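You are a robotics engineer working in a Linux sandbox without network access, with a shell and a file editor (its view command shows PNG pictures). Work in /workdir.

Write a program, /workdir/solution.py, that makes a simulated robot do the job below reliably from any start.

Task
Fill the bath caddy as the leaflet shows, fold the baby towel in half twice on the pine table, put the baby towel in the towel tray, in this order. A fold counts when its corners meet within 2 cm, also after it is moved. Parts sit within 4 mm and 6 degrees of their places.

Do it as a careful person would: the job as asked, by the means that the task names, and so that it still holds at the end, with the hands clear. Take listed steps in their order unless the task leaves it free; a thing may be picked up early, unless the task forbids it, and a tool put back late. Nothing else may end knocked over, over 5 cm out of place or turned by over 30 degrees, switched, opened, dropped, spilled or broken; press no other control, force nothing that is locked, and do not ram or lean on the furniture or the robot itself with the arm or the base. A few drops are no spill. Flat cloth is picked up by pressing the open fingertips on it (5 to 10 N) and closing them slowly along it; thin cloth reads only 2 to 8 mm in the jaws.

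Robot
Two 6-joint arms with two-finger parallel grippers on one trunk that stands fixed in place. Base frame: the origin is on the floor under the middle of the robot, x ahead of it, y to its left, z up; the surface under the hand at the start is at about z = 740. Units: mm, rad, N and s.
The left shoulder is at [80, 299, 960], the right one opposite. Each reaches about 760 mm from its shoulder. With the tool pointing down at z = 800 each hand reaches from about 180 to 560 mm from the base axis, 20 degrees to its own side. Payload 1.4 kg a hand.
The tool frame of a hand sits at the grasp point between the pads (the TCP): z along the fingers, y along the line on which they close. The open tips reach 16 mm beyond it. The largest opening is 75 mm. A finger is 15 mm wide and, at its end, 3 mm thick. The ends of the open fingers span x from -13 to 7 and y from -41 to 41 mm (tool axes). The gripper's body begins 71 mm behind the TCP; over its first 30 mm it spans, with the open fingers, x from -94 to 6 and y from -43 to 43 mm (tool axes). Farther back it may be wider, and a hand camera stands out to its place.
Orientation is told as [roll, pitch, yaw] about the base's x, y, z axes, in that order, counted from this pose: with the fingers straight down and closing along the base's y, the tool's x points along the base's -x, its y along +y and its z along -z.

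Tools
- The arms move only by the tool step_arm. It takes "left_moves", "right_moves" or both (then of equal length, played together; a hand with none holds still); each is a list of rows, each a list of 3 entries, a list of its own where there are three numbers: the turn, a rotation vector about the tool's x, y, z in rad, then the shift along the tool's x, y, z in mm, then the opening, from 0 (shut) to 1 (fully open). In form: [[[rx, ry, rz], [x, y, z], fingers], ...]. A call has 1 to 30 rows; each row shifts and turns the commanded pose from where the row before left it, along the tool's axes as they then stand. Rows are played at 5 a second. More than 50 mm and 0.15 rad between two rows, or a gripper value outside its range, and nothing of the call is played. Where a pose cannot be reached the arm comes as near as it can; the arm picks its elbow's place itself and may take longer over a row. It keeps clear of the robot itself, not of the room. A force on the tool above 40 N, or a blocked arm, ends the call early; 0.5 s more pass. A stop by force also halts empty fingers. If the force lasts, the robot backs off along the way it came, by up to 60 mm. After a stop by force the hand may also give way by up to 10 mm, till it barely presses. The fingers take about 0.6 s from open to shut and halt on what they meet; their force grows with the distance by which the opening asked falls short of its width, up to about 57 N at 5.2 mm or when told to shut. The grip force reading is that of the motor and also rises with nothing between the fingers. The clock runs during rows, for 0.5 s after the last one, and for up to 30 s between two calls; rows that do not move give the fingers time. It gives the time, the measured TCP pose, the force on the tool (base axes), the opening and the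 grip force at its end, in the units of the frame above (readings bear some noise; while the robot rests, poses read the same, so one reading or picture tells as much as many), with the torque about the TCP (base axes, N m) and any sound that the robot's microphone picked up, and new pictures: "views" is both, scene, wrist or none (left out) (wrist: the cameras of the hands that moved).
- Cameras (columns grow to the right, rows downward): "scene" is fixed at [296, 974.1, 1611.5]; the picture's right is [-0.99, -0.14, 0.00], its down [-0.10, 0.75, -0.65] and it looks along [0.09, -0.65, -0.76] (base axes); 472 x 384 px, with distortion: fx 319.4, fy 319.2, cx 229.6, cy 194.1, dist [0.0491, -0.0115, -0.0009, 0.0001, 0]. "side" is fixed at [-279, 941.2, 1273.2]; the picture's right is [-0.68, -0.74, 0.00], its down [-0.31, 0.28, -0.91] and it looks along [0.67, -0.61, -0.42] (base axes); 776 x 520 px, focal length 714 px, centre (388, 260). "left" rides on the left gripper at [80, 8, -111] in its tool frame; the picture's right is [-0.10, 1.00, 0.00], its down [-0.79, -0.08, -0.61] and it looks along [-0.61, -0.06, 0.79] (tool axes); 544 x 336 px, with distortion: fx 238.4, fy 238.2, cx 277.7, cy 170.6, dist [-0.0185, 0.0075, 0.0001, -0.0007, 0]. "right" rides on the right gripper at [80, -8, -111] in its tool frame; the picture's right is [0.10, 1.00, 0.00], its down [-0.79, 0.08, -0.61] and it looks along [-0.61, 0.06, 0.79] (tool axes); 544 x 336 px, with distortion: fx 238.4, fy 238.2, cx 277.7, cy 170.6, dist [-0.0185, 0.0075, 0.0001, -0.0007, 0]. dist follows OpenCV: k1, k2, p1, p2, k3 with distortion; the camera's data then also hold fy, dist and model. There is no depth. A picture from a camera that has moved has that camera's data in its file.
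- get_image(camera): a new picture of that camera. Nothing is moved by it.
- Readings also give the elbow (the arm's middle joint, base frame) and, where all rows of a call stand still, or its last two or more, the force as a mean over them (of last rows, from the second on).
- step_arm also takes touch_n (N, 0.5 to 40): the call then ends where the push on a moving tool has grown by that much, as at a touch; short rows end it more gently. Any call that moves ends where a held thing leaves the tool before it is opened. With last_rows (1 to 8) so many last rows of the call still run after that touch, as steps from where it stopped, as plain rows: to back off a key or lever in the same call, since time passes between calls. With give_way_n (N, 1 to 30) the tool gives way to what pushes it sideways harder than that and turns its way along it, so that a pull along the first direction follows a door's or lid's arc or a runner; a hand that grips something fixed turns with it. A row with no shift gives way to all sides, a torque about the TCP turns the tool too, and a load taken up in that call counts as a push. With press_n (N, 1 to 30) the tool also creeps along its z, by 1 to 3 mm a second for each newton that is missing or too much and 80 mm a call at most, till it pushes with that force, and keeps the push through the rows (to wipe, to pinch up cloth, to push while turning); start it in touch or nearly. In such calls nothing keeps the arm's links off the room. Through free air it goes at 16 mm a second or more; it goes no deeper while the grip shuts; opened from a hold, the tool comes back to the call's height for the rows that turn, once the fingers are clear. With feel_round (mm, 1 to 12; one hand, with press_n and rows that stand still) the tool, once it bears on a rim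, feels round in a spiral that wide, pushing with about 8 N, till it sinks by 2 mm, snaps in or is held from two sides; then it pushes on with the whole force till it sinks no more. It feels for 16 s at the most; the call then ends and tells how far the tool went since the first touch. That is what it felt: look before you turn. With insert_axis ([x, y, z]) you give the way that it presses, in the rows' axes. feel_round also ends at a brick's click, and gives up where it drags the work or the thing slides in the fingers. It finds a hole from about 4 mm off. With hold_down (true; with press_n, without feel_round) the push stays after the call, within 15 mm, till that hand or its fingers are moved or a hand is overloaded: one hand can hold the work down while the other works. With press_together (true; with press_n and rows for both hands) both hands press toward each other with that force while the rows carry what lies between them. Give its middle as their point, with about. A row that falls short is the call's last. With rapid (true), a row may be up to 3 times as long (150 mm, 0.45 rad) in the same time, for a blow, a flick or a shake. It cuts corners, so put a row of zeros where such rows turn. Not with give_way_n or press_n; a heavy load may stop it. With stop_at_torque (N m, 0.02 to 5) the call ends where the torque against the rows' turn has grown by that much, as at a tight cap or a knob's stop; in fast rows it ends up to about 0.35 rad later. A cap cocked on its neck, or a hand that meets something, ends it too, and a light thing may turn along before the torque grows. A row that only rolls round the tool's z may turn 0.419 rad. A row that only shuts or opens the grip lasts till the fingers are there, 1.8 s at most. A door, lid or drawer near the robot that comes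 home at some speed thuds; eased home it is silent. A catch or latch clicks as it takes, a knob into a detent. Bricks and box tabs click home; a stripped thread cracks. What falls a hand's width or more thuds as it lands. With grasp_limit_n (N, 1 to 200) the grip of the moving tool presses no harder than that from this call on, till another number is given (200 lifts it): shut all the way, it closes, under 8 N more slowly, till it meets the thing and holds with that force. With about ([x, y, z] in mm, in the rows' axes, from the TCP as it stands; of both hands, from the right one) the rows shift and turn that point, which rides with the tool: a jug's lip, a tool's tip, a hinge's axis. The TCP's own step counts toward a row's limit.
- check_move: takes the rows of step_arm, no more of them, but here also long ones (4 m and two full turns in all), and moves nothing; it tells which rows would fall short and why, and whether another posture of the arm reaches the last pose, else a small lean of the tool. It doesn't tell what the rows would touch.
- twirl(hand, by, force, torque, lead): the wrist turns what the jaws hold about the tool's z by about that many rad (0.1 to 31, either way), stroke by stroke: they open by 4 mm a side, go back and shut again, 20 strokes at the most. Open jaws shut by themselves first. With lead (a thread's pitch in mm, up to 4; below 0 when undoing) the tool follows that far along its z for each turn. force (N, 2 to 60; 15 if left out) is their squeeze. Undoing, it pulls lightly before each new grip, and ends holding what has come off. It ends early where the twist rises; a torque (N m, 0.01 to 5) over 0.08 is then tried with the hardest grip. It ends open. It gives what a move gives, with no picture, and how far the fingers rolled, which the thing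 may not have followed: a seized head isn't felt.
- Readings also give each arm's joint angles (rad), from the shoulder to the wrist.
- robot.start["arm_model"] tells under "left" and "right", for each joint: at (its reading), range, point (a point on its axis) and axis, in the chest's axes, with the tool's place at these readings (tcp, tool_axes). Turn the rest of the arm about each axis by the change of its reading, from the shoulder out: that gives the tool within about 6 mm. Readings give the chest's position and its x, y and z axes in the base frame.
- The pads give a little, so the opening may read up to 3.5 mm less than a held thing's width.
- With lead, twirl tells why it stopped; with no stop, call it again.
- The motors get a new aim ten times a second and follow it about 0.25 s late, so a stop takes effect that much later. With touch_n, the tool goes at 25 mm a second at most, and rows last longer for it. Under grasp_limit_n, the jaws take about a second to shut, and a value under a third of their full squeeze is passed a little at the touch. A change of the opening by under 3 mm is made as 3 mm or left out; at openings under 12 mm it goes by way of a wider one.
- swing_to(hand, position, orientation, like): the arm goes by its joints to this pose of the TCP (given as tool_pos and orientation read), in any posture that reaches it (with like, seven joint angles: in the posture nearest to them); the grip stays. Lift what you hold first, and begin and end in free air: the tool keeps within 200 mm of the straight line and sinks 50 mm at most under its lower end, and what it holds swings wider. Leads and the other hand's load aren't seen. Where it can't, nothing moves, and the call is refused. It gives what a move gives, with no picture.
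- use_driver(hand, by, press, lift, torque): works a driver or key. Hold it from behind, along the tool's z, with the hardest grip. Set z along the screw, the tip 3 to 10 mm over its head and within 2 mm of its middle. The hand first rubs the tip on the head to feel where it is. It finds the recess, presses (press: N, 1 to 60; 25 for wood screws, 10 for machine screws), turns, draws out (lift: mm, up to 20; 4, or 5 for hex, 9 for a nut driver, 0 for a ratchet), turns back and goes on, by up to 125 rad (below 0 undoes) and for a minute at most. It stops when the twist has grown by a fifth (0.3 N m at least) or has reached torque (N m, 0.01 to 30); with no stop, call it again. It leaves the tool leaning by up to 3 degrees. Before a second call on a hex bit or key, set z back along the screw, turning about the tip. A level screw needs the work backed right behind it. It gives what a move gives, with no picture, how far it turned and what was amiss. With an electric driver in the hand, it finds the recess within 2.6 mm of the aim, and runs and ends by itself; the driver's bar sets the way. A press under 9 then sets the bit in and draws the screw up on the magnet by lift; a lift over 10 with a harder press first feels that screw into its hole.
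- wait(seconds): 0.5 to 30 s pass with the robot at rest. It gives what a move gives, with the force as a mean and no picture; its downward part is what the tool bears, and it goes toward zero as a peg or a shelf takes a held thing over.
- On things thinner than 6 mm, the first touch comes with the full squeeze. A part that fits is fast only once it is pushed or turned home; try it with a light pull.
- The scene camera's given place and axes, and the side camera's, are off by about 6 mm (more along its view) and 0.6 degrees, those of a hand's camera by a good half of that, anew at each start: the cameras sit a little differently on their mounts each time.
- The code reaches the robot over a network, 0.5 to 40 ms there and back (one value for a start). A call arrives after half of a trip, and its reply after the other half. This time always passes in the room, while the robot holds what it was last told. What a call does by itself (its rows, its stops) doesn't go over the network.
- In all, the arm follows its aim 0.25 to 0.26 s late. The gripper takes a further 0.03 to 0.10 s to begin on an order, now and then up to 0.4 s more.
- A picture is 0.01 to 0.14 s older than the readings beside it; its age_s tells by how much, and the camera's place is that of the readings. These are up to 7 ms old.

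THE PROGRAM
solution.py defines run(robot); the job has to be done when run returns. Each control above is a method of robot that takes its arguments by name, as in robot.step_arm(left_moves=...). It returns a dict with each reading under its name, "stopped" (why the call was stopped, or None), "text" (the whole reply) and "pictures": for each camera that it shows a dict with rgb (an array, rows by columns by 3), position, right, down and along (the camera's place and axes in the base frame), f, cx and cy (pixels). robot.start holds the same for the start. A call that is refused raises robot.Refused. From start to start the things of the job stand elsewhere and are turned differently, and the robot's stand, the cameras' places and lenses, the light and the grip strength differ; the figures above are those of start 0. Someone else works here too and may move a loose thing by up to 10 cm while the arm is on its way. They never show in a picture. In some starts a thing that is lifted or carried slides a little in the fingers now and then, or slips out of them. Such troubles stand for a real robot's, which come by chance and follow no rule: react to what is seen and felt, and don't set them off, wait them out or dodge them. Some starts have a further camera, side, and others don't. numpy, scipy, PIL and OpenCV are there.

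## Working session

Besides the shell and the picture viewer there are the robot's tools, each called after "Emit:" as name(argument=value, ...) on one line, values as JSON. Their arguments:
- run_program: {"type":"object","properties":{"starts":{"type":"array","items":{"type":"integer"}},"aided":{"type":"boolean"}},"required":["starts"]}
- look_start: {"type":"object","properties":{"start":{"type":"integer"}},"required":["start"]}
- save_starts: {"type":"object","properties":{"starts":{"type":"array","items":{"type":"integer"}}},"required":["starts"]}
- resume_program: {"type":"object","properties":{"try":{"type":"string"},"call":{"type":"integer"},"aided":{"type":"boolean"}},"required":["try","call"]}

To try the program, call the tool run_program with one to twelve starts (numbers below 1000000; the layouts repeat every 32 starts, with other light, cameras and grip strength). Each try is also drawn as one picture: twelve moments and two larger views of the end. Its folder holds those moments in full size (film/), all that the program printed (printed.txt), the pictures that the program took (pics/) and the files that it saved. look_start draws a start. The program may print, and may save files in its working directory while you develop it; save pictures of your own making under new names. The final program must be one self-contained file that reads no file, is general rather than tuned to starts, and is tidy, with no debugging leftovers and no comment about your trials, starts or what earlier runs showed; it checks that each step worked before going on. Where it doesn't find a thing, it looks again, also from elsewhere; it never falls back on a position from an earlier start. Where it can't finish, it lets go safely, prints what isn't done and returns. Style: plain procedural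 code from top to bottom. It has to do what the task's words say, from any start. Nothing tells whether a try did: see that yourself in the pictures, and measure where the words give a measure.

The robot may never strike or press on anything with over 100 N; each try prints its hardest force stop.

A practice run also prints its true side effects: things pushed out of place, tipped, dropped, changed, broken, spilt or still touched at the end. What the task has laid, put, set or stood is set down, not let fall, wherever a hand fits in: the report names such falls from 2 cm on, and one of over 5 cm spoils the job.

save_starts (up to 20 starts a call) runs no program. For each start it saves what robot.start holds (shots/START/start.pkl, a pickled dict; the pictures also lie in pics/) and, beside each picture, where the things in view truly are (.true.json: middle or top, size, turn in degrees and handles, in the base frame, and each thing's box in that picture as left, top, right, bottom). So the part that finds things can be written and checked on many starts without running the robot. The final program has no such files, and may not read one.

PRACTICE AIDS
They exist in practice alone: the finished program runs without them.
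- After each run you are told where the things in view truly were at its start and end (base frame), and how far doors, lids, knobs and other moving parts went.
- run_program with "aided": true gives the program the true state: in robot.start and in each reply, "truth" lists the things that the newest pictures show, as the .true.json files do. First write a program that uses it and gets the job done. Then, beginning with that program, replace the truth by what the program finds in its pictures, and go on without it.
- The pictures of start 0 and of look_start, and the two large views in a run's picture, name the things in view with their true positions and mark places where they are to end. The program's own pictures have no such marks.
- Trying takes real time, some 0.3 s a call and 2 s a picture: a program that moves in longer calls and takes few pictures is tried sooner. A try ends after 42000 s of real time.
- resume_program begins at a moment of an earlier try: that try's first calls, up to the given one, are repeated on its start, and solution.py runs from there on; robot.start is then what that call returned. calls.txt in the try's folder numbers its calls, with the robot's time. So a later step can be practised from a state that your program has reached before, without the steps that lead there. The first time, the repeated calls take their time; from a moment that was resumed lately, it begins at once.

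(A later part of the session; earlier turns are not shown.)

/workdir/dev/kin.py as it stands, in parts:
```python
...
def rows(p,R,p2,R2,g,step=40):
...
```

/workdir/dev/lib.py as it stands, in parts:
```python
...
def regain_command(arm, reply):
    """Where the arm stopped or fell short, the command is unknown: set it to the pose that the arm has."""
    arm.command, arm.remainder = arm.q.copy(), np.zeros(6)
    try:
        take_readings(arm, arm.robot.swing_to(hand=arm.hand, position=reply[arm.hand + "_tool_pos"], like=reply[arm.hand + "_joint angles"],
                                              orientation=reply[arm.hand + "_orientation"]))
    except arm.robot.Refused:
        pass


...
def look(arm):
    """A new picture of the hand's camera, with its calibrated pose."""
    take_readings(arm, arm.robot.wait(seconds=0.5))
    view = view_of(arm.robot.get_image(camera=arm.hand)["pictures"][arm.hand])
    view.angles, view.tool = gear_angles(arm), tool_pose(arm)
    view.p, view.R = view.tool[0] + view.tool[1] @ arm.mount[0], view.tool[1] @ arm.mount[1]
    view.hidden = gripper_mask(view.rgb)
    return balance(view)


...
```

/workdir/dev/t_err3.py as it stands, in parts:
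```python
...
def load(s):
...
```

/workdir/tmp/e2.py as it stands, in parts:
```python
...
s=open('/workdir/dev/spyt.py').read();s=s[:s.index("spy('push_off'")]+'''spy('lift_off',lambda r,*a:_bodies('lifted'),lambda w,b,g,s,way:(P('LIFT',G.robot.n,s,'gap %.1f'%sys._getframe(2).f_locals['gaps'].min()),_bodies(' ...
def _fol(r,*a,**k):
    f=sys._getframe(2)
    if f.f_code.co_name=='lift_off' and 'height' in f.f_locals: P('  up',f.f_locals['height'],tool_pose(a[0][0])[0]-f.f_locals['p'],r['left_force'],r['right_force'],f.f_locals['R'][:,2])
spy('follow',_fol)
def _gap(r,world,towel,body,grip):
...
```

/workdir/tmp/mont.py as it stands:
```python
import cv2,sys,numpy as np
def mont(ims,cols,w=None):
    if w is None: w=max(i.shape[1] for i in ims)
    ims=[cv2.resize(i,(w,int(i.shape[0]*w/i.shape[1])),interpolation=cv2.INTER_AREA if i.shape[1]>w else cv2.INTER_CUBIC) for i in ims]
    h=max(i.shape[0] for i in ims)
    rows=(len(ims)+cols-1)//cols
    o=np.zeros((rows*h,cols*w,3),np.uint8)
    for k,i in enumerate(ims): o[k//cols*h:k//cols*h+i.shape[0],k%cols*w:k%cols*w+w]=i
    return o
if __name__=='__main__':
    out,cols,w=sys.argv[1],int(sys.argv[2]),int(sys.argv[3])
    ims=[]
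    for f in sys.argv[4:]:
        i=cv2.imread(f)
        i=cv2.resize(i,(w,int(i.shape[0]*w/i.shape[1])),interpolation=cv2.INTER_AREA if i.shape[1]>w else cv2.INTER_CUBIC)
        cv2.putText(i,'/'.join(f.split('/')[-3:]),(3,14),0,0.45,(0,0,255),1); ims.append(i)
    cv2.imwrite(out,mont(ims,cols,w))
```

Emit:
run_program(starts=[0,2,8,9,10,14,17,19,20,23,27,31], aided=true)

```text
start 0: the program ran to its end; ended at 321 s after 223 calls; force stops 0; side effects: none; picture: runs/104_start0/film.png
truly, at the start (base frame, mm): bath caddy middle [535.0, 350.0, 760.0], turned -96.0 degrees; bath foam bottle middle [329.0, 742.0, 802.0], turned -82.0 degrees; shampoo bottle middle [398.0, 497.0, 799.0], turned 45.0 degrees; body milk bottle middle [586.0, 595.0, 794.0], turned -105.0 degrees; massage oil bottle middle [407.0, 654.0, 789.0], turned -15.0 degrees; caddy divider middle [275.0, 595.0, 769.0], turned -67.0 degrees; caddy divider middle [296.0, 547.0, 769.0], turned -67.0 degrees; baby soap middle [467.0, 604.0, 752.0], turned -3.0 degrees; cream jar middle [325.0, 388.0, 763.0], turned 55.0 degrees; little duck middle [311.0, 294.0, 764.0], turned -144.0 degrees; baby hairbrush middle [286.0, 206.0, 805.0], turned -85.0 degrees; bath thermometer middle [348.0, 215.0, 797.0], turned -85.0 degrees; baby towel middle [433.0, 47.0, 745.0], its own corners [[263.0, 175.0, 743.0], [266.0, -84.0, 743.0], [602.0, -59.0, 743.0], [602.0, 167.0, 743.0]], 95% lying open; pine table top [595.0, 200.0, 740.0], turned -90.0 degrees; towel tray top [487.0, -239.0, 744.0], turned -77.0 degrees; brush block middle [317.0, 212.0, 756.0], turned -85.0 degrees
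truly, at the end (base frame, mm): bath caddy middle [535.0, 350.0, 760.0], turned -96.0 degrees; bath foam bottle middle [329.0, 742.0, 802.0], turned -82.0 degrees; shampoo bottle middle [398.0, 497.0, 799.0], turned 45.0 degrees; body milk bottle middle [586.0, 595.0, 794.0], turned -105.0 degrees; massage oil bottle middle [407.0, 654.0, 789.0], turned -15.0 degrees; caddy divider middle [275.0, 595.0, 769.0], turned -67.0 degrees; caddy divider middle [296.0, 547.0, 769.0], turned -67.0 degrees; baby soap middle [467.0, 604.0, 752.0], turned -3.0 degrees; cream jar middle [325.0, 388.0, 763.0], turned 55.0 degrees; little duck middle [311.0, 294.0, 764.0], turned -144.0 degrees; baby hairbrush middle [286.0, 206.0, 805.0], turned -85.0 degrees; bath thermometer middle [348.0, 215.0, 797.0], turned -85.0 degrees; baby towel middle [507.0, -239.0, 757.0], its own corners [[445.0, -308.0, 755.0], [441.0, -314.0, 760.0], [446.0, -305.0, 772.0], [448.0, -296.0, 747.0]], 27% lying open; pine table top [595.0, 200.0, 740.0], turned -90.0 degrees; towel tray top [487.0, -240.0, 744.0], turned -77.0 degrees; towel tray middle [487.0, -240.0, 754.0], turned -77.0 degrees

start 2: the program ran to its end; ended at 337 s after 226 calls; force stops 0; side effects: none; picture: runs/104_start2/film.png
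truly, at the start (base frame, mm): bath caddy middle [464.0, 318.0, 760.0], turned -92.0 degrees; bath foam bottle middle [516.0, 555.0, 802.0], turned -66.0 degrees; shampoo bottle middle [469.0, 700.0, 799.0], turned 146.0 degrees; body milk bottle middle [608.0, 455.0, 794.0], turned -162.0 degrees; massage oil bottle middle [320.0, 694.0, 789.0], turned 178.0 degrees; caddy divider middle [361.0, 597.0, 769.0], turned -87.0 degrees; caddy divider middle [364.0, 545.0, 769.0], turned -87.0 degrees; baby soap middle [285.0, 625.0, 752.0], turned -90.0 degrees; cream jar middle [309.0, 470.0, 763.0], turned -91.0 degrees; little duck middle [300.0, 370.0, 764.0], turned 152.0 degrees; baby hairbrush middle [275.0, 222.0, 805.0], turned -104.0 degrees; bath thermometer middle [336.0, 210.0, 797.0], turned -104.0 degrees; baby towel middle [433.0, 31.0, 745.0], its own corners [[263.0, 159.0, 743.0], [266.0, -101.0, 743.0], [602.0, -75.0, 743.0], [602.0, 152.0, 743.0]], 94% lying open; pine table top [595.0, 200.0, 740.0], turned -90.0 degrees; towel tray top [483.0, -239.0, 744.0], turned -100.0 degrees; slotted block middle [363.0, 571.0, 750.0], turned -87.0 degrees
truly, at the end (base frame, mm): bath caddy middle [464.0, 318.0, 760.0], turned -92.0 degrees; bath foam bottle middle [516.0, 555.0, 802.0], turned -66.0 degrees; shampoo bottle middle [469.0, 700.0, 799.0], turned 146.0 degrees; body milk bottle middle [608.0, 455.0, 794.0], turned -162.0 degrees; massage oil bottle middle [320.0, 694.0, 789.0], turned 178.0 degrees; caddy divider middle [361.0, 597.0, 769.0], turned -87.0 degrees; caddy divider middle [364.0, 545.0, 769.0], turned -87.0 degrees; baby soap middle [285.0, 625.0, 752.0], turned -90.0 degrees; cream jar middle [309.0, 470.0, 763.0], turned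 -91.0 degrees; little duck middle [300.0, 370.0, 764.0], turned 152.0 degrees; baby hairbrush middle [275.0, 222.0, 805.0], turned -104.0 degrees; bath thermometer middle [336.0, 210.0, 797.0], turned -104.0 degrees; baby towel middle [507.0, -245.0, 756.0], its own corners [[434.0, -301.0, 748.0], [417.0, -294.0, 753.0], [418.0, -283.0, 763.0], [432.0, -285.0, 747.0]], 27% lying open; pine table top [595.0, 200.0, 740.0], turned -90.0 degrees; towel tray top [483.0, -239.0, 744.0], turned -100.0 degrees; towel tray middle [483.0, -239.0, 754.0], turned -100.0 degrees

start 8: the program ran to its end; ended at 355 s after 231 calls; force stops 0; side effects: none; picture: runs/104_start8/film.png
truly, at the start (base frame, mm): bath caddy middle [609.0, 425.0, 760.0], turned -110.0 degrees; bath foam bottle middle [429.0, 813.0, 802.0], turned -140.0 degrees; shampoo bottle middle [636.0, 680.0, 799.0], turned -35.0 degrees; body milk bottle middle [454.0, 548.0, 794.0], turned 171.0 degrees; massage oil bottle middle [529.0, 692.0, 789.0], turned -123.0 degrees; caddy divider middle [377.0, 646.0, 769.0], turned -93.0 degrees; caddy divider middle [374.0, 594.0, 769.0], turned -93.0 degrees; baby soap middle [436.0, 396.0, 752.0], turned -131.0 degrees; cream jar middle [512.0, 810.0, 763.0], turned 98.0 degrees; little duck middle [370.0, 494.0, 764.0], turned 167.0 degrees; baby hairbrush middle [387.0, 281.0, 805.0], turned -73.0 degrees; bath thermometer middle [446.0, 302.0, 797.0], turned -73.0 degrees; baby towel middle [490.0, 90.0, 745.0], its own corners [[313.0, 207.0, 743.0], [332.0, -51.0, 743.0], [665.0, -5.0, 743.0], [651.0, 220.0, 743.0]], 96% lying open; pine table top [695.0, 250.0, 740.0], turned -90.0 degrees; towel tray top [477.0, -176.0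, 744.0], turned -101.0 degrees; slotted block middle [376.0, 620.0, 750.0], turned -93.0 degrees
truly, at the end (base frame, mm): bath caddy middle [609.0, 425.0, 760.0], turned -110.0 degrees; bath foam bottle middle [429.0, 813.0, 802.0], turned -140.0 degrees; shampoo bottle middle [636.0, 680.0, 799.0], turned -35.0 degrees; body milk bottle middle [454.0, 548.0, 794.0], turned 171.0 degrees; massage oil bottle middle [529.0, 692.0, 789.0], turned -123.0 degrees; caddy divider middle [377.0, 646.0, 769.0], turned -93.0 degrees; caddy divider middle [374.0, 594.0, 769.0], turned -93.0 degrees; baby soap middle [436.0, 396.0, 752.0], turned -131.0 degrees; cream jar middle [512.0, 810.0, 763.0], turned 98.0 degrees; little duck middle [370.0, 494.0, 764.0], turned 167.0 degrees; baby hairbrush middle [387.0, 281.0, 805.0], turned -73.0 degrees; bath thermometer middle [446.0, 302.0, 797.0], turned -73.0 degrees; baby towel middle [510.0, -186.0, 762.0], its own corners [[429.0, -217.0, 747.0], [409.0, -228.0, 747.0], [410.0, -224.0, 754.0], [545.0, -250.0, 749.0]], 24% lying open; pine table top [695.0, 250.0, 740.0], turned -90.0 degrees; towel tray top [477.0, -176.0, 744.0], turned -101.0 degrees; towel tray middle [477.0, -176.0, 754.0], turned -101.0 degrees

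start 9: the program ran to its end; ended at 331 s after 225 calls; force stops 0; side effects: none; picture: runs/104_start9/film.png
truly, at the start (base frame, mm): bath caddy middle [472.0, 343.0, 760.0], turned 91.0 degrees; bath foam bottle middle [541.0, 531.0, 802.0], turned 93.0 degrees; shampoo bottle middle [327.0, 718.0, 799.0], turned 21.0 degrees; body milk bottle middle [541.0, 587.0, 794.0], turned -12.0 degrees; massage oil bottle middle [227.0, 472.0, 789.0], turned -21.0 degrees; caddy divider middle [291.0, 609.0, 769.0], turned -74.0 degrees; caddy divider middle [305.0, 559.0, 769.0], turned -74.0 degrees; baby soap middle [277.0, 318.0, 752.0], turned 53.0 degrees; cream jar middle [317.0, 424.0, 763.0], turned 111.0 degrees; little duck middle [402.0, 662.0, 764.0], turned -44.0 degrees; baby hairbrush middle [291.0, 219.0, 805.0], turned -95.0 degrees; bath thermometer middle [353.0, 217.0, 797.0], turned -95.0 degrees; baby towel middle [441.0, 36.0, 745.0], its own corners [[271.0, 164.0, 743.0], [274.0, -95.0, 743.0], [610.0, -70.0, 743.0], [610.0, 156.0, 743.0]], 95% lying open; pine table top [595.0, 200.0, 740.0], turned -90.0 degrees; towel tray top [494.0, -277.0, 744.0], turned -69.0 degrees; brush block middle [323.0, 219.0, 756.0], turned -95.0 degrees
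truly, at the end (base frame, mm): bath caddy middle [472.0, 343.0, 760.0], turned 91.0 degrees; bath foam bottle middle [541.0, 531.0, 802.0], turned 93.0 degrees; shampoo bottle middle [327.0, 718.0, 799.0], turned 21.0 degrees; body milk bottle middle [541.0, 587.0, 794.0], turned -12.0 degrees; massage oil bottle middle [227.0, 472.0, 789.0], turned -21.0 degrees; caddy divider middle [291.0, 609.0, 769.0], turned -74.0 degrees; caddy divider middle [305.0, 559.0, 769.0], turned -74.0 degrees; baby soap middle [277.0, 318.0, 752.0], turned 53.0 degrees; cream jar middle [317.0, 424.0, 763.0], turned 111.0 degrees; little duck middle [402.0, 662.0, 764.0], turned -44.0 degrees; baby hairbrush middle [291.0, 219.0, 805.0], turned -95.0 degrees; bath thermometer middle [353.0, 217.0, 797.0], turned -95.0 degrees; baby towel middle [495.0, -269.0, 756.0], its own corners [[454.0, -364.0, 749.0], [452.0, -362.0, 755.0], [448.0, -348.0, 767.0], [451.0, -348.0, 747.0]], 27% lying open; pine table top [595.0, 200.0, 740.0], turned -90.0 degrees; towel tray top [494.0, -277.0, 744.0], turned -69.0 degrees; towel tray middle [494.0, -277.0, 754.0], turned -69.0 degrees

start 10: the program ran to its end; ended at 327 s after 224 calls; force stops 0; side effects: none; picture: runs/104_start10/film.png
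truly, at the start (base frame, mm): bath caddy middle [509.0, 408.0, 760.0], turned -90.0 degrees; bath foam bottle middle [640.0, 632.0, 802.0], turned 59.0 degrees; shampoo bottle middle [447.0, 669.0, 799.0], turned 23.0 degrees; body milk bottle middle [631.0, 406.0, 794.0], turned -1.0 degrees; massage oil bottle middle [287.0, 553.0, 789.0], turned -96.0 degrees; caddy divider middle [318.0, 673.0, 769.0], turned -83.0 degrees; caddy divider middle [325.0, 622.0, 769.0], turned -83.0 degrees; baby soap middle [361.0, 499.0, 752.0], turned -90.0 degrees; cream jar middle [613.0, 723.0, 763.0], turned -1.0 degrees; little duck middle [292.0, 465.0, 764.0], turned 53.0 degrees; baby hairbrush middle [305.0, 357.0, 805.0], turned -74.0 degrees; bath thermometer middle [363.0, 377.0, 797.0], turned -74.0 degrees; baby towel middle [440.0, 95.0, 745.0], its own corners [[278.0, 233.0, 743.0], [266.0, -26.0, 743.0], [602.0, -21.0, 743.0], [616.0, 205.0, 743.0]], 96% lying open; pine table top [645.0, 250.0, 740.0], turned -90.0 degrees; towel tray top [416.0, -143.0, 744.0], turned -85.0 degrees; brush block middle [334.0, 368.0, 756.0], turned -74.0 degrees
truly, at the end (base frame, mm): bath caddy middle [509.0, 408.0, 760.0], turned -90.0 degrees; bath foam bottle middle [640.0, 632.0, 802.0], turned 59.0 degrees; shampoo bottle middle [447.0, 669.0, 799.0], turned 23.0 degrees; body milk bottle middle [631.0, 406.0, 794.0], turned -1.0 degrees; massage oil bottle middle [287.0, 553.0, 789.0], turned -96.0 degrees; caddy divider middle [318.0, 673.0, 769.0], turned -83.0 degrees; caddy divider middle [325.0, 622.0, 769.0], turned -83.0 degrees; baby soap middle [361.0, 499.0, 752.0], turned -90.0 degrees; cream jar middle [613.0, 723.0, 763.0], turned -1.0 degrees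; little duck middle [292.0, 465.0, 764.0], turned 53.0 degrees; baby hairbrush middle [305.0, 357.0, 805.0], turned -74.0 degrees; bath thermometer middle [363.0, 377.0, 797.0], turned -74.0 degrees; baby towel middle [452.0, -149.0, 762.0], its own corners [[373.0, -207.0, 747.0], [369.0, -217.0, 753.0], [369.0, -210.0, 759.0], [434.0, -180.0, 747.0]], 24% lying open; pine table top [645.0, 250.0, 740.0], turned -90.0 degrees; towel tray top [416.0, -143.0, 744.0], turned -85.0 degrees; brush block middle [334.0, 368.0, 756.0], turned -74.0 degrees

start 14: the program ran to its end; ended at 340 s after 227 calls; force stops 1, the hardest at 43 N; side effects: none; picture: runs/104_start14/film.png
truly, at the start (base frame, mm): bath caddy middle [459.0, 358.0, 760.0], turned -90.0 degrees; bath foam bottle middle [450.0, 593.0, 802.0], turned -7.0 degrees; shampoo bottle middle [599.0, 280.0, 799.0], turned -53.0 degrees; body milk bottle middle [704.0, 597.0, 794.0], turned -14.0 degrees; massage oil bottle middle [530.0, 577.0, 789.0], turned 54.0 degrees; caddy divider middle [353.0, 660.0, 769.0], turned -70.0 degrees; caddy divider middle [371.0, 611.0, 769.0], turned -70.0 degrees; baby soap middle [262.0, 690.0, 752.0], turned -71.0 degrees; cream jar middle [367.0, 543.0, 763.0], turned -175.0 degrees; little duck middle [263.0, 345.0, 764.0], turned -36.0 degrees; baby hairbrush middle [252.0, 247.0, 805.0], turned -108.0 degrees; bath thermometer middle [312.0, 230.0, 797.0], turned -108.0 degrees; baby towel middle [408.0, 41.0, 745.0], its own corners [[239.0, 170.0, 743.0], [240.0, -89.0, 743.0], [576.0, -66.0, 743.0], [578.0, 160.0, 743.0]], 96% lying open; pine table top [595.0, 200.0, 740.0], turned -90.0 degrees; towel tray top [365.0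, -214.0, 744.0], turned -97.0 degrees; slotted block middle [362.0, 636.0, 750.0], turned -70.0 degrees
truly, at the end (base frame, mm): bath caddy middle [459.0, 358.0, 760.0], turned -90.0 degrees; bath foam bottle middle [450.0, 593.0, 802.0], turned -7.0 degrees; shampoo bottle middle [599.0, 280.0, 799.0], turned -53.0 degrees; body milk bottle middle [704.0, 597.0, 794.0], turned -14.0 degrees; massage oil bottle middle [530.0, 577.0, 789.0], turned 54.0 degrees; caddy divider middle [353.0, 660.0, 769.0], turned -70.0 degrees; caddy divider middle [371.0, 611.0, 769.0], turned -70.0 degrees; baby soap middle [262.0, 690.0, 752.0], turned -71.0 degrees; cream jar middle [367.0, 543.0, 763.0], turned -175.0 degrees; little duck middle [263.0, 345.0, 764.0], turned -36.0 degrees; baby hairbrush middle [252.0, 247.0, 805.0], turned -108.0 degrees; bath thermometer middle [312.0, 230.0, 797.0], turned -108.0 degrees; baby towel middle [379.0, -226.0, 756.0], its own corners [[288.0, -260.0, 751.0], [287.0, -278.0, 753.0], [306.0, -261.0, 768.0], [287.0, -255.0, 747.0]], 28% lying open; pine table top [595.0, 200.0, 740.0], turned -90.0 degrees; towel tray top [365.0, -214.0, 744.0], turned -97.0 degrees; towel tray middle [365.0, -214.0, 754.0], turned -97.0 degrees
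While pressing on the towel: stopped in row 5 (right hand): the force on the tool passed its limit at 43 N (the readings are from after the stop); the commanded pose is now the measured one

start 17: the program ran to its end; ended at 325 s after 224 calls; force stops 0; side effects: none; picture: runs/104_start17/film.png
truly, at the start (base frame, mm): bath caddy middle [519.0, 284.0, 760.0], turned 97.0 degrees; bath foam bottle middle [575.0, 479.0, 802.0], turned -32.0 degrees; shampoo bottle middle [468.0, 512.0, 799.0], turned 53.0 degrees; body milk bottle middle [409.0, 594.0, 794.0], turned 105.0 degrees; massage oil bottle middle [341.0, 575.0, 789.0], turned 155.0 degrees; caddy divider middle [335.0, 464.0, 769.0], turned -91.0 degrees; caddy divider middle [334.0, 412.0, 769.0], turned -91.0 degrees; baby soap middle [256.0, 406.0, 752.0], turned -69.0 degrees; cream jar middle [243.0, 310.0, 763.0], turned -121.0 degrees; little duck middle [371.0, 298.0, 764.0], turned 44.0 degrees; baby hairbrush middle [268.0, 189.0, 805.0], turned -85.0 degrees; bath thermometer middle [330.0, 197.0, 797.0], turned -85.0 degrees; baby towel middle [410.0, 0.0, 745.0], its own corners [[241.0, 128.0, 743.0], [243.0, -131.0, 743.0], [579.0, -106.0, 743.0], [579.0, 119.0, 743.0]], 97% lying open; pine table top [595.0, 150.0, 740.0], turned -90.0 degrees; towel tray top [455.0, -301.0, 744.0], turned -88.0 degrees; brush block middle [299.0, 194.0, 756.0], turned -85.0 degrees
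truly, at the end (base frame, mm): bath caddy middle [519.0, 284.0, 760.0], turned 97.0 degrees; bath foam bottle middle [575.0, 479.0, 802.0], turned -32.0 degrees; shampoo bottle middle [468.0, 512.0, 799.0], turned 53.0 degrees; body milk bottle middle [409.0, 594.0, 794.0], turned 105.0 degrees; massage oil bottle middle [341.0, 575.0, 789.0], turned 155.0 degrees; caddy divider middle [335.0, 464.0, 769.0], turned -91.0 degrees; caddy divider middle [334.0, 412.0, 769.0], turned -91.0 degrees; baby soap middle [256.0, 406.0, 752.0], turned -69.0 degrees; cream jar middle [243.0, 310.0, 763.0], turned -121.0 degrees; little duck middle [371.0, 298.0, 764.0], turned 44.0 degrees; baby hairbrush middle [268.0, 189.0, 805.0], turned -85.0 degrees; bath thermometer middle [330.0, 197.0, 797.0], turned -85.0 degrees; baby towel middle [474.0, -295.0, 756.0], its own corners [[411.0, -357.0, 752.0], [400.0, -366.0, 758.0], [400.0, -349.0, 763.0], [409.0, -352.0, 747.0]], 27% lying open; pine table top [595.0, 150.0, 740.0], turned -90.0 degrees; towel tray top [455.0, -301.0, 744.0], turned -88.0 degrees; towel tray middle [455.0, -301.0, 754.0], turned -88.0 degrees

start 19: the program ran to its end; ended at 349 s after 236 calls; force stops 0; side effects: none; picture: runs/104_start19/film.png
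truly, at the start (base frame, mm): bath caddy middle [559.0, 358.0, 760.0], turned -90.0 degrees; bath foam bottle middle [680.0, 443.0, 802.0], turned -100.0 degrees; shampoo bottle middle [680.0, 542.0, 799.0], turned 16.0 degrees; body milk bottle middle [313.0, 601.0, 794.0], turned -131.0 degrees; massage oil bottle middle [398.0, 331.0, 789.0], turned -97.0 degrees; caddy divider middle [434.0, 567.0, 769.0], turned -96.0 degrees; caddy divider middle [429.0, 516.0, 769.0], turned -96.0 degrees; baby soap middle [534.0, 633.0, 752.0], turned 151.0 degrees; cream jar middle [347.0, 451.0, 763.0], turned -85.0 degrees; little duck middle [551.0, 539.0, 764.0], turned 176.0 degrees; baby hairbrush middle [345.0, 252.0, 805.0], turned -110.0 degrees; bath thermometer middle [405.0, 233.0, 797.0], turned -110.0 degrees; baby towel middle [575.0, 58.0, 745.0], its own corners [[410.0, 192.0, 743.0], [403.0, -67.0, 743.0], [740.0, -54.0, 743.0], [748.0, 172.0, 743.0]], 95% lying open; pine table top [695.0, 200.0, 740.0], turned -90.0 degrees; towel tray top [543.0, -216.0, 744.0], turned -103.0 degrees; brush block middle [376.0, 244.0, 756.0], turned -110.0 degrees
truly, at the end (base frame, mm): bath caddy middle [559.0, 358.0, 760.0], turned -90.0 degrees; bath foam bottle middle [680.0, 443.0, 802.0], turned -100.0 degrees; shampoo bottle middle [680.0, 542.0, 799.0], turned 16.0 degrees; body milk bottle middle [313.0, 601.0, 794.0], turned -131.0 degrees; massage oil bottle middle [398.0, 331.0, 789.0], turned -97.0 degrees; caddy divider middle [434.0, 567.0, 769.0], turned -96.0 degrees; caddy divider middle [429.0, 516.0, 769.0], turned -96.0 degrees; baby soap middle [534.0, 633.0, 752.0], turned 151.0 degrees; cream jar middle [347.0, 451.0, 763.0], turned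 -85.0 degrees; little duck middle [551.0, 539.0, 764.0], turned 176.0 degrees; baby hairbrush middle [345.0, 252.0, 805.0], turned -110.0 degrees; bath thermometer middle [405.0, 233.0, 797.0], turned -110.0 degrees; baby towel middle [537.0, -219.0, 757.0], its own corners [[454.0, -261.0, 753.0], [438.0, -266.0, 757.0], [485.0, -267.0, 764.0], [449.0, -259.0, 747.0]], 28% lying open; pine table top [695.0, 200.0, 740.0], turned -90.0 degrees; towel tray top [543.0, -216.0, 744.0], turned -103.0 degrees; towel tray middle [543.0, -216.0, 754.0], turned -103.0 degrees

start 20: the program ran to its end; ended at 325 s after 228 calls; force stops 0; side effects: none; picture: runs/104_start20/film.png
truly, at the start (base frame, mm): bath caddy middle [529.0, 210.0, 760.0], turned -75.0 degrees; bath foam bottle middle [444.0, 414.0, 802.0], turned 134.0 degrees; shampoo bottle middle [536.0, 462.0, 799.0], turned -142.0 degrees; body milk bottle middle [675.0, 499.0, 794.0], turned -14.0 degrees; massage oil bottle middle [287.0, 279.0, 789.0], turned 171.0 degrees; caddy divider middle [338.0, 492.0, 769.0], turned -91.0 degrees; caddy divider middle [336.0, 440.0, 769.0], turned -91.0 degrees; baby soap middle [563.0, 586.0, 752.0], turned 81.0 degrees; cream jar middle [352.0, 350.0, 763.0], turned 124.0 degrees; little duck middle [377.0, 270.0, 764.0], turned -147.0 degrees; baby hairbrush middle [293.0, 188.0, 805.0], turned -93.0 degrees; bath thermometer middle [355.0, 188.0, 797.0], turned -93.0 degrees; baby towel middle [475.0, -85.0, 745.0], its own corners [[309.0, 48.0, 743.0], [305.0, -212.0, 743.0], [641.0, -196.0, 743.0], [647.0, 30.0, 743.0]], 96% lying open; pine table top [645.0, 50.0, 740.0], turned -90.0 degrees; towel tray top [532.0, -398.0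, 744.0], turned -62.0 degrees; slotted block middle [337.0, 466.0, 750.0], turned -91.0 degrees
truly, at the end (base frame, mm): bath caddy middle [529.0, 210.0, 760.0], turned -75.0 degrees; bath foam bottle middle [444.0, 414.0, 802.0], turned 134.0 degrees; shampoo bottle middle [536.0, 462.0, 799.0], turned -142.0 degrees; body milk bottle middle [675.0, 499.0, 794.0], turned -14.0 degrees; massage oil bottle middle [287.0, 279.0, 789.0], turned 171.0 degrees; caddy divider middle [338.0, 492.0, 769.0], turned -91.0 degrees; caddy divider middle [336.0, 440.0, 769.0], turned -91.0 degrees; baby soap middle [563.0, 586.0, 752.0], turned 81.0 degrees; cream jar middle [352.0, 350.0, 763.0], turned 124.0 degrees; little duck middle [377.0, 270.0, 764.0], turned -147.0 degrees; baby hairbrush middle [293.0, 188.0, 805.0], turned -93.0 degrees; bath thermometer middle [355.0, 188.0, 797.0], turned -93.0 degrees; baby towel middle [552.0, -399.0, 756.0], its own corners [[520.0, -493.0, 753.0], [512.0, -495.0, 760.0], [505.0, -482.0, 768.0], [508.0, -481.0, 747.0]], 28% lying open; pine table top [645.0, 50.0, 740.0], turned -90.0 degrees; towel tray top [532.0, -398.0, 744.0], turned -62.0 degrees; towel tray middle [532.0, -398.0, 754.0], turned -62.0 degrees

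start 23: the program ran to its end; ended at 329 s after 225 calls; force stops 0; side effects: none; picture: runs/104_start23/film.png
truly, at the start (base frame, mm): bath caddy middle [455.0, 316.0, 760.0], turned -90.0 degrees; bath foam bottle middle [570.0, 516.0, 802.0], turned -163.0 degrees; shampoo bottle middle [450.0, 691.0, 799.0], turned 79.0 degrees; body milk bottle middle [580.0, 331.0, 794.0], turned -60.0 degrees; massage oil bottle middle [331.0, 490.0, 789.0], turned 166.0 degrees; caddy divider middle [337.0, 619.0, 769.0], turned -100.0 degrees; caddy divider middle [328.0, 567.0, 769.0], turned -100.0 degrees; baby soap middle [528.0, 684.0, 752.0], turned 104.0 degrees; cream jar middle [269.0, 473.0, 763.0], turned 78.0 degrees; little duck middle [331.0, 347.0, 764.0], turned 6.0 degrees; baby hairbrush middle [253.0, 220.0, 805.0], turned -89.0 degrees; bath thermometer middle [315.0, 224.0, 797.0], turned -89.0 degrees; baby towel middle [449.0, 55.0, 745.0], its own corners [[274.0, 176.0, 743.0], [288.0, -83.0, 743.0], [622.0, -42.0, 743.0], [612.0, 183.0, 743.0]], 96% lying open; pine table top [595.0, 200.0, 740.0], turned -90.0 degrees; towel tray top [462.0, -248.0, 744.0], turned -109.0 degrees; slotted block middle [333.0, 593.0, 750.0], turned -100.0 degrees
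truly, at the end (base frame, mm): bath caddy middle [455.0, 316.0, 760.0], turned -90.0 degrees; bath foam bottle middle [570.0, 516.0, 802.0], turned -163.0 degrees; shampoo bottle middle [450.0, 691.0, 799.0], turned 79.0 degrees; body milk bottle middle [580.0, 331.0, 794.0], turned -60.0 degrees; massage oil bottle middle [331.0, 490.0, 789.0], turned 166.0 degrees; caddy divider middle [337.0, 619.0, 769.0], turned -100.0 degrees; caddy divider middle [328.0, 567.0, 769.0], turned -100.0 degrees; baby soap middle [528.0, 684.0, 752.0], turned 104.0 degrees; cream jar middle [269.0, 473.0, 763.0], turned 78.0 degrees; little duck middle [331.0, 347.0, 764.0], turned 6.0 degrees; baby hairbrush middle [253.0, 220.0, 805.0], turned -89.0 degrees; bath thermometer middle [315.0, 224.0, 797.0], turned -89.0 degrees; baby towel middle [482.0, -264.0, 758.0], its own corners [[396.0, -287.0, 747.0], [389.0, -311.0, 747.0], [407.0, -312.0, 765.0], [419.0, -278.0, 754.0]], 28% lying open; pine table top [595.0, 200.0, 740.0], turned -90.0 degrees; towel tray top [465.0, -255.0, 744.0], turned -109.0 degrees; towel tray middle [465.0, -255.0, 754.0], turned -109.0 degrees

start 27: the program ran to its end; ended at 385 s after 251 calls; force stops 0; side effects: none; picture: runs/104_start27/film.png
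truly, at the start (base frame, mm): bath caddy middle [460.0, 344.0, 760.0], turned -90.0 degrees; bath foam bottle middle [459.0, 564.0, 802.0], turned 18.0 degrees; shampoo bottle middle [330.0, 473.0, 799.0], turned -13.0 degrees; body milk bottle middle [584.0, 474.0, 794.0], turned -154.0 degrees; massage oil bottle middle [397.0, 740.0, 789.0], turned -180.0 degrees; caddy divider middle [270.0, 591.0, 769.0], turned -69.0 degrees; caddy divider middle [288.0, 542.0, 769.0], turned -69.0 degrees; baby soap middle [542.0, 602.0, 752.0], turned 7.0 degrees; cream jar middle [331.0, 376.0, 763.0], turned -146.0 degrees; little duck middle [249.0, 345.0, 764.0], turned -153.0 degrees; baby hairbrush middle [267.0, 235.0, 805.0], turned -95.0 degrees; bath thermometer middle [329.0, 232.0, 797.0], turned -95.0 degrees; baby towel middle [395.0, 70.0, 745.0], its own corners [[222.0, 193.0, 743.0], [232.0, -66.0, 743.0], [567.0, -32.0, 743.0], [561.0, 195.0, 743.0]], 97% lying open; pine table top [595.0, 200.0, 740.0], turned -90.0 degrees; towel tray top [480.0, -247.0, 744.0], turned -78.0 degrees; slotted block middle [279.0, 567.0, 750.0], turned -69.0 degrees
truly, at the end (base frame, mm): bath caddy middle [460.0, 344.0, 760.0], turned -90.0 degrees; bath foam bottle middle [459.0, 564.0, 802.0], turned 18.0 degrees; shampoo bottle middle [330.0, 473.0, 799.0], turned -13.0 degrees; body milk bottle middle [584.0, 474.0, 794.0], turned -154.0 degrees; massage oil bottle middle [397.0, 740.0, 789.0], turned -180.0 degrees; caddy divider middle [270.0, 591.0, 769.0], turned -69.0 degrees; caddy divider middle [288.0, 542.0, 769.0], turned -69.0 degrees; baby soap middle [542.0, 602.0, 752.0], turned 7.0 degrees; cream jar middle [331.0, 376.0, 763.0], turned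 -146.0 degrees; little duck middle [249.0, 345.0, 764.0], turned -153.0 degrees; baby hairbrush middle [267.0, 235.0, 805.0], turned -95.0 degrees; bath thermometer middle [329.0, 232.0, 797.0], turned -95.0 degrees; baby towel middle [494.0, -247.0, 757.0], its own corners [[430.0, -324.0, 747.0], [434.0, -324.0, 756.0], [437.0, -315.0, 763.0], [411.0, -298.0, 747.0]], 26% lying open; pine table top [595.0, 200.0, 740.0], turned -90.0 degrees; towel tray top [480.0, -247.0, 744.0], turned -78.0 degrees; towel tray middle [480.0, -247.0, 754.0], turned -78.0 degrees

start 31: the program ran to its end; ended at 331 s after 222 calls; force stops 0; side effects: none; picture: runs/104_start31/film.png
truly, at the start (base frame, mm): bath caddy middle [509.0, 408.0, 760.0], turned -90.0 degrees; bath foam bottle middle [723.0, 521.0, 802.0], turned 11.0 degrees; shampoo bottle middle [512.0, 754.0, 799.0], turned -78.0 degrees; body milk bottle middle [631.0, 451.0, 794.0], turned 102.0 degrees; massage oil bottle middle [339.0, 673.0, 789.0], turned -131.0 degrees; caddy divider middle [443.0, 653.0, 769.0], turned -120.0 degrees; caddy divider middle [417.0, 607.0, 769.0], turned -120.0 degrees; baby soap middle [578.0, 628.0, 752.0], turned 126.0 degrees; cream jar middle [303.0, 498.0, 763.0], turned -23.0 degrees; little duck middle [382.0, 453.0, 764.0], turned -96.0 degrees; baby hairbrush middle [327.0, 341.0, 805.0], turned -98.0 degrees; bath thermometer middle [389.0, 334.0, 797.0], turned -98.0 degrees; baby towel middle [475.0, 118.0, 745.0], its own corners [[301.0, 240.0, 743.0], [313.0, -19.0, 743.0], [647.0, 18.0, 743.0], [640.0, 244.0, 743.0]], 95% lying open; pine table top [645.0, 250.0, 740.0], turned -90.0 degrees; towel tray top [560.0, -205.0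, 744.0], turned -59.0 degrees; slotted block middle [430.0, 630.0, 750.0], turned -120.0 degrees
truly, at the end (base frame, mm): bath caddy middle [509.0, 408.0, 760.0], turned -90.0 degrees; bath foam bottle middle [723.0, 521.0, 802.0], turned 11.0 degrees; shampoo bottle middle [512.0, 754.0, 799.0], turned -78.0 degrees; body milk bottle middle [631.0, 451.0, 794.0], turned 102.0 degrees; massage oil bottle middle [339.0, 673.0, 789.0], turned -131.0 degrees; caddy divider middle [443.0, 653.0, 769.0], turned -120.0 degrees; caddy divider middle [417.0, 607.0, 769.0], turned -120.0 degrees; baby soap middle [578.0, 628.0, 752.0], turned 126.0 degrees; cream jar middle [303.0, 498.0, 763.0], turned -23.0 degrees; little duck middle [382.0, 453.0, 764.0], turned -96.0 degrees; baby hairbrush middle [327.0, 341.0, 805.0], turned -98.0 degrees; bath thermometer middle [389.0, 334.0, 797.0], turned -98.0 degrees; baby towel middle [572.0, -202.0, 755.0], its own corners [[539.0, -299.0, 754.0], [546.0, -300.0, 759.0], [539.0, -288.0, 767.0], [532.0, -292.0, 747.0]], 28% lying open; pine table top [645.0, 250.0, 740.0], turned -90.0 degrees; towel tray top [560.0, -205.0, 744.0], turned -59.0 degrees; towel tray middle [560.0, -205.0, 754.0], turned -59.0 degrees
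```

```bash
cd /workdir/tmp && python3 ts.py 104
```

```text
0 L(-5 9)R(5 18) | r4.1 (-4 8)(5 7)(4 -2) =13 | r9.6 (5 11)(11 16)(4 8)z25 =19 [-61 -64] [105 62]
2 L(-8 11)R(7 17) | r6.3 (-8 10)(3 0)(1 -10) =22 | r9.8 (-5 15)(13 12)(14 1) =24 [-57 -65] [106 62]
8 L(-6 9)R(3 13) | r5.3 (-8 8)(-3 19)(-7 11) =19 | r13.2 (120 -12)(138 3)(137 -1) =138 [-56 -71] [108 57]
9 L(1 4)R(2 8) | r5.1 (-1 3)(0 5)(-1 -10) =15 | r11.8 (3 16)(4 13)(3 -1) =17 [-79 -66] [93 76]
10 L(-5 9)R(2 14) | l4.2 (-6 9)(-5 11)(-8 -2) =13 | r8.2 (63 21)(68 30)(68 23) =75 [-53 -80] [117 31]
14 L(0 6)R(5 14) | r4.6 (1 3)(2 19)(-11 2) =21 | r8.6 (-2 5)(-3 23)(-20 3) =25 [-69 -79] [107 65]
17 L(-3 4)R(3 8) | r5.6 (-5 1)(2 3)(-5 -15) =19 | r9.1 (-2 5)(9 14)(9 -3) =17 [-65 -63] [106 72]
19 L(-4 12)R(12 18) | r5.2 (-5 6)(6 10)(-14 -5) =24 | r7.5 (-5 1)(9 9)(-37 -1) =47 [-91 -72] [73 59]
20 L(-8 9)R(6 20) | r4.0 (-9 9)(-3 9)(-6 -3) =13 | r10.8 (-5 16)(3 14)(3 -1) =19 [-63 -76] [102 57]
23 L(-4 12)R(16 20) | r7.3 (-6 11)(-4 29)(-18 27) =32 | r9.2 (19 16)(18 41)(1 36) =45 [-64 -77] [107 62]
27 L(-8 11)R(7 16) | r4.1 (-8 10)(-4 11)(-7 -1) =13 | r8.1 (-13 29)(-17 30)(-22 22) =35 [-67 -64] [98 58]
31 L(-4 5)R(4 10) | l4.0 (-6 5)(-9 7)(-12 -6) =14 | r11.2 (-3 10)(-8 14)(-8 0) =16 [-71 -74] [97 63]
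```

```bash
cd /workdir; cd tmp; cat > r2.py <<'E'
import sys,re,glob,numpy as np
ST=int(sys.argv[2]);rows=[]
for run in sys.argv[1].split(','):
  for d in sorted(glob.glob('/workdir/runs/%s*'%run),key=lambda d:int(d.split('start')[-1])):
    stage=None;prev=None
    for l in open(d+'/log.txt'):
        if l.startswith('STAGE'): stage=int(l.split()[1])
        if l.startswith(' EDGE') and 'yaw' in l: yaw=np.radians(float(re.search(r'yaw (\S+)',l)[1]))+np.pi/2;ep=np.array(l[l.index('[')+1:l.index(']')].split(),float);half=float(re.search(r'half (\S+)',l)[1])
        if l.startswith(' GRIP') and stage==ST:
            m=re.search(r'\[(\S+)\] \[(\S+)\] (\w) s(\S+) d(\d*)',l);a=re.findall(r'array\(\[([^\]]*)\]',l);ms=np.array(a[0].split(','),float)
        if l.startswith('SNAP') and '[' in l:
            c=np.array(l[l.index('[')+1:l.index(']')].split(),float).reshape(4,3)[[3,0,1,2]]
            if l.split()[1]=='grip' and stage==ST:
                R=np.array([[np.cos(yaw),-np.sin(yaw),0],[np.sin(yaw),np.cos(yaw),0],[0,0,1]]);o=np.r_[ep,740];k=slice(2,4) if ST==1 else slice(0,4)
                rows.append((float(m[1]),d[-11:].replace('_start','_').strip('/'),m[3],'a'+m[2],'s'+m[4],'m(%d %d %d)'%tuple(ms@R),'h%d'%half,''.join('(%d %d)'%tuple(p[:2]) for p in ((prev-o)@R)[k]),'->',''.join('(%d %d %d)'%tuple(p) for p in ((c-o)@R)[k])))
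            prev=c
for r in sorted(rows): print(*r)
E
python3 r2.py 104 1; echo; python3 r2.py 104 3
```

```text
4.0 104_20 r a0.0 s0.25 m(0 0 1) h84 (18 -87)(-1 -80) -> (15 -83 9)(-1 -70 3)
4.0 104_31 l a-0.15 s0.25 m(-1 4 2) h84 (6 -85)(-3 -80) -> (3 -83 11)(-7 -76 3)
4.1 104_0 r a-0.05 s0.25 m(0 2 0) h84 (15 -84)(-2 -79) -> (14 -82 11)(0 -75 4)
4.1 104_27 r a-0.05 s0.25 m(1 1 0) h84 (15 -93)(-1 -86) -> (15 -91 10)(1 -79 3)
4.2 104_10 l a-0.05 s0.25 m(0 -1 4) h84 (10 -81)(-3 -78) -> (5 -75 10)(-6 -69 3)
4.6 104_14 r a-0.05 s0.10 m(0 0 0) h84 (14 -83)(0 -78) -> (8 -68 17)(0 -57 3)
5.1 104_9 r a-0.05 s0.25 m(0 2 1) h84 (6 -82)(-1 -80) -> (7 -81 9)(0 -74 3)
5.2 104_19 r a-0.1 s0.19 m(1 2 -2) h83 (16 -88)(-2 -76) -> (6 -86 18)(-8 -61 3)
5.3 104_8 r a-0.1 s0.25 m(0 2 0) h84 (10 -85)(-2 -82) -> (14 -88 9)(0 -79 3)
5.6 104_17 r a0.0 s0.25 m(0 3 0) h83 (5 -85)(-2 -81) -> (2 -77 11)(-4 -71 7)
6.3 104_2 r a-0.05 s0.25 m(0 0 1) h84 (17 -95)(0 -88) -> (16 -88 9)(1 -76 3)
7.3 104_23 r a-0.05 s0.05 m(3 0 3) h83 (22 -85)(2 -69) -> (14 -81 27)(-4 -56 3)

7.5 104_19 r a-0.3 s0.20 m(0 0 -2) h69 (4 -59)(10 -65)(-2 -69)(14 -51) -> (18 -57 14)(25 -66 16)(23 -65 41)(28 -61 36)
8.1 104_27 r a-0.05 s0.20 m(0 0 0) h69 (2 -65)(9 -74)(4 -75)(7 -62) -> (32 -62 14)(33 -73 24)(30 -67 44)(34 -63 44)
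8.2 104_10 r a-0.2 s0.20 m(-3 0 0) h70 (5 -61)(12 -69)(11 -70)(14 -58) -> (29 -60 17)(33 -73 20)(38 -76 25)(40 -63 39)
8.6 104_14 r a-0.1 s0.20 m(0 0 1) h69 (4 -53)(3 -56)(2 -72)(14 -53) -> (28 -51 6)(36 -57 20)(32 -74 25)(37 -59 41)
9.1 104_17 r a-0.05 s0.20 m(0 0 0) h68 (2 -62)(8 -64)(0 -64)(8 -47) -> (25 -55 13)(35 -60 21)(28 -58 43)(34 -48 43)
9.2 104_23 r a-0.1 s0.20 m(1 1 1) h70 (0 -41)(4 -52)(2 -70)(16 -67) -> (37 -45 15)(35 -56 16)(26 -75 23)(35 -74 47)
9.6 104_0 r a-0.1 s0.20 m(0 -1 1) h68 (6 -58)(10 -66)(2 -65)(1 -55) -> (32 -54 15)(34 -62 23)(35 -58 34)(36 -51 47)
9.8 104_2 r a-0.15 s0.20 m(-2 0 2) h68 (5 -69)(14 -79)(2 -68)(3 -58) -> (24 -68 13)(22 -77 13)(32 -71 34)(31 -61 41)
10.8 104_20 r a-0.2 s0.20 m(2 0 2) h70 (2 -58)(10 -68)(4 -67)(8 -54) -> (30 -59 10)(35 -72 22)(31 -69 32)(38 -56 46)
11.2 104_31 r a-0.3 s0.20 m(1 0 -1) h69 (3 -64)(7 -69)(10 -69)(13 -55) -> (26 -65 3)(23 -70 18)(29 -76 40)(35 -61 44)
11.8 104_9 r a-0.05 s0.20 m(0 -1 0) h67 (3 -60)(4 -63)(4 -65)(5 -50) -> (37 -63 14)(29 -67 13)(32 -71 25)(39 -60 46)
13.2 104_8 r a-0.05 s0.20 m(0 1 0) h68 (0 -48)(7 -56)(3 -67)(5 -58) -> (31 -50 10)(33 -61 20)(26 -72 27)(27 -61 43)
```

```bash
cd /workdir/tmp; cat > sv.py <<'E'
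# sv.py size RUN:stage:i,i ... : zoom the fixed-camera pictures of a stage's SNAPs round the loose corner
import sys,json,glob,cv2,numpy as np
from mont import mont
size=float(sys.argv[1]);ims=[]
for a in sys.argv[2:]:
    run,st,idx=a.split(':');d='/workdir/runs/'+run.replace('_','_start');stage=None;S=[]
    for l in open(d+'/log.txt'):
        if l.startswith('STAGE'): stage=l.split()[1]
        if l.startswith('SNAP') and '[' in l and stage==st: S.append((int(l.split()[2]),np.array(l[l.index('[')+1:l.index(']')].split(),float).reshape(4,3)))
    calls=[l for l in open(d+'/calls.txt') if 'get_image' in l];ns=[int(l.split()[0].strip(':')) for l in calls]
    fs=sorted(glob.glob(d+'/pics/*.png'),key=lambda f:int(f.split('/')[-1].split('_')[0]));M=dict(zip(ns[::-1],fs[::-1]))
    for i in idx.split(','):
        n,c=S[int(i)];f=M[n];j=json.load(open(f[:-4]+'.json'));im=cv2.imread(f);pt=(c.mean(0) if st!='1' else c[1:3].mean(0)-[50,0,0]);pt[2]=max(pt[2]-40,765)
        v=pt-j['position'];z=v@j['along'];m=(j['cx']+j['f']*(v@j['right'])/z,j['cy']+j['f']*(v@j['down'])/z);w=int(size*j['f']/z)
        o=cv2.resize(cv2.getRectSubPix(im,(w,w*3//4),m),(320,240),interpolation=cv2.INTER_CUBIC);cv2.putText(o,run+' %d'%n,(4,14),0,.5,(0,0,255));ims.append(o)
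cv2.imwrite('a.png',mont(ims,len(idx.split(',')) if len(idx.split(','))>2 else 4))
E
head -3 ../runs/104_start8/calls.txt | cut -c1-100; for s in 0 2 8 9 10 14 17 19 20 23 27 31; do echo -n "$s:$(ls ../runs/104_start$s/pics | grep -c side.png) "; done; python3 sv.py 260 104_8:3:0,1,3,4 104_10:3:0,1,3,4 104_19:3:0,1,3,4 104_27:3:0,1,3,4
```

```text
1 3.6 s step_arm
2 6.7 s step_arm
3 7.8 s wait
0:19 2:19 8:19 9:19 10:19 14:19 17:19 19:19 20:19 23:19 27:20 31:19 
```

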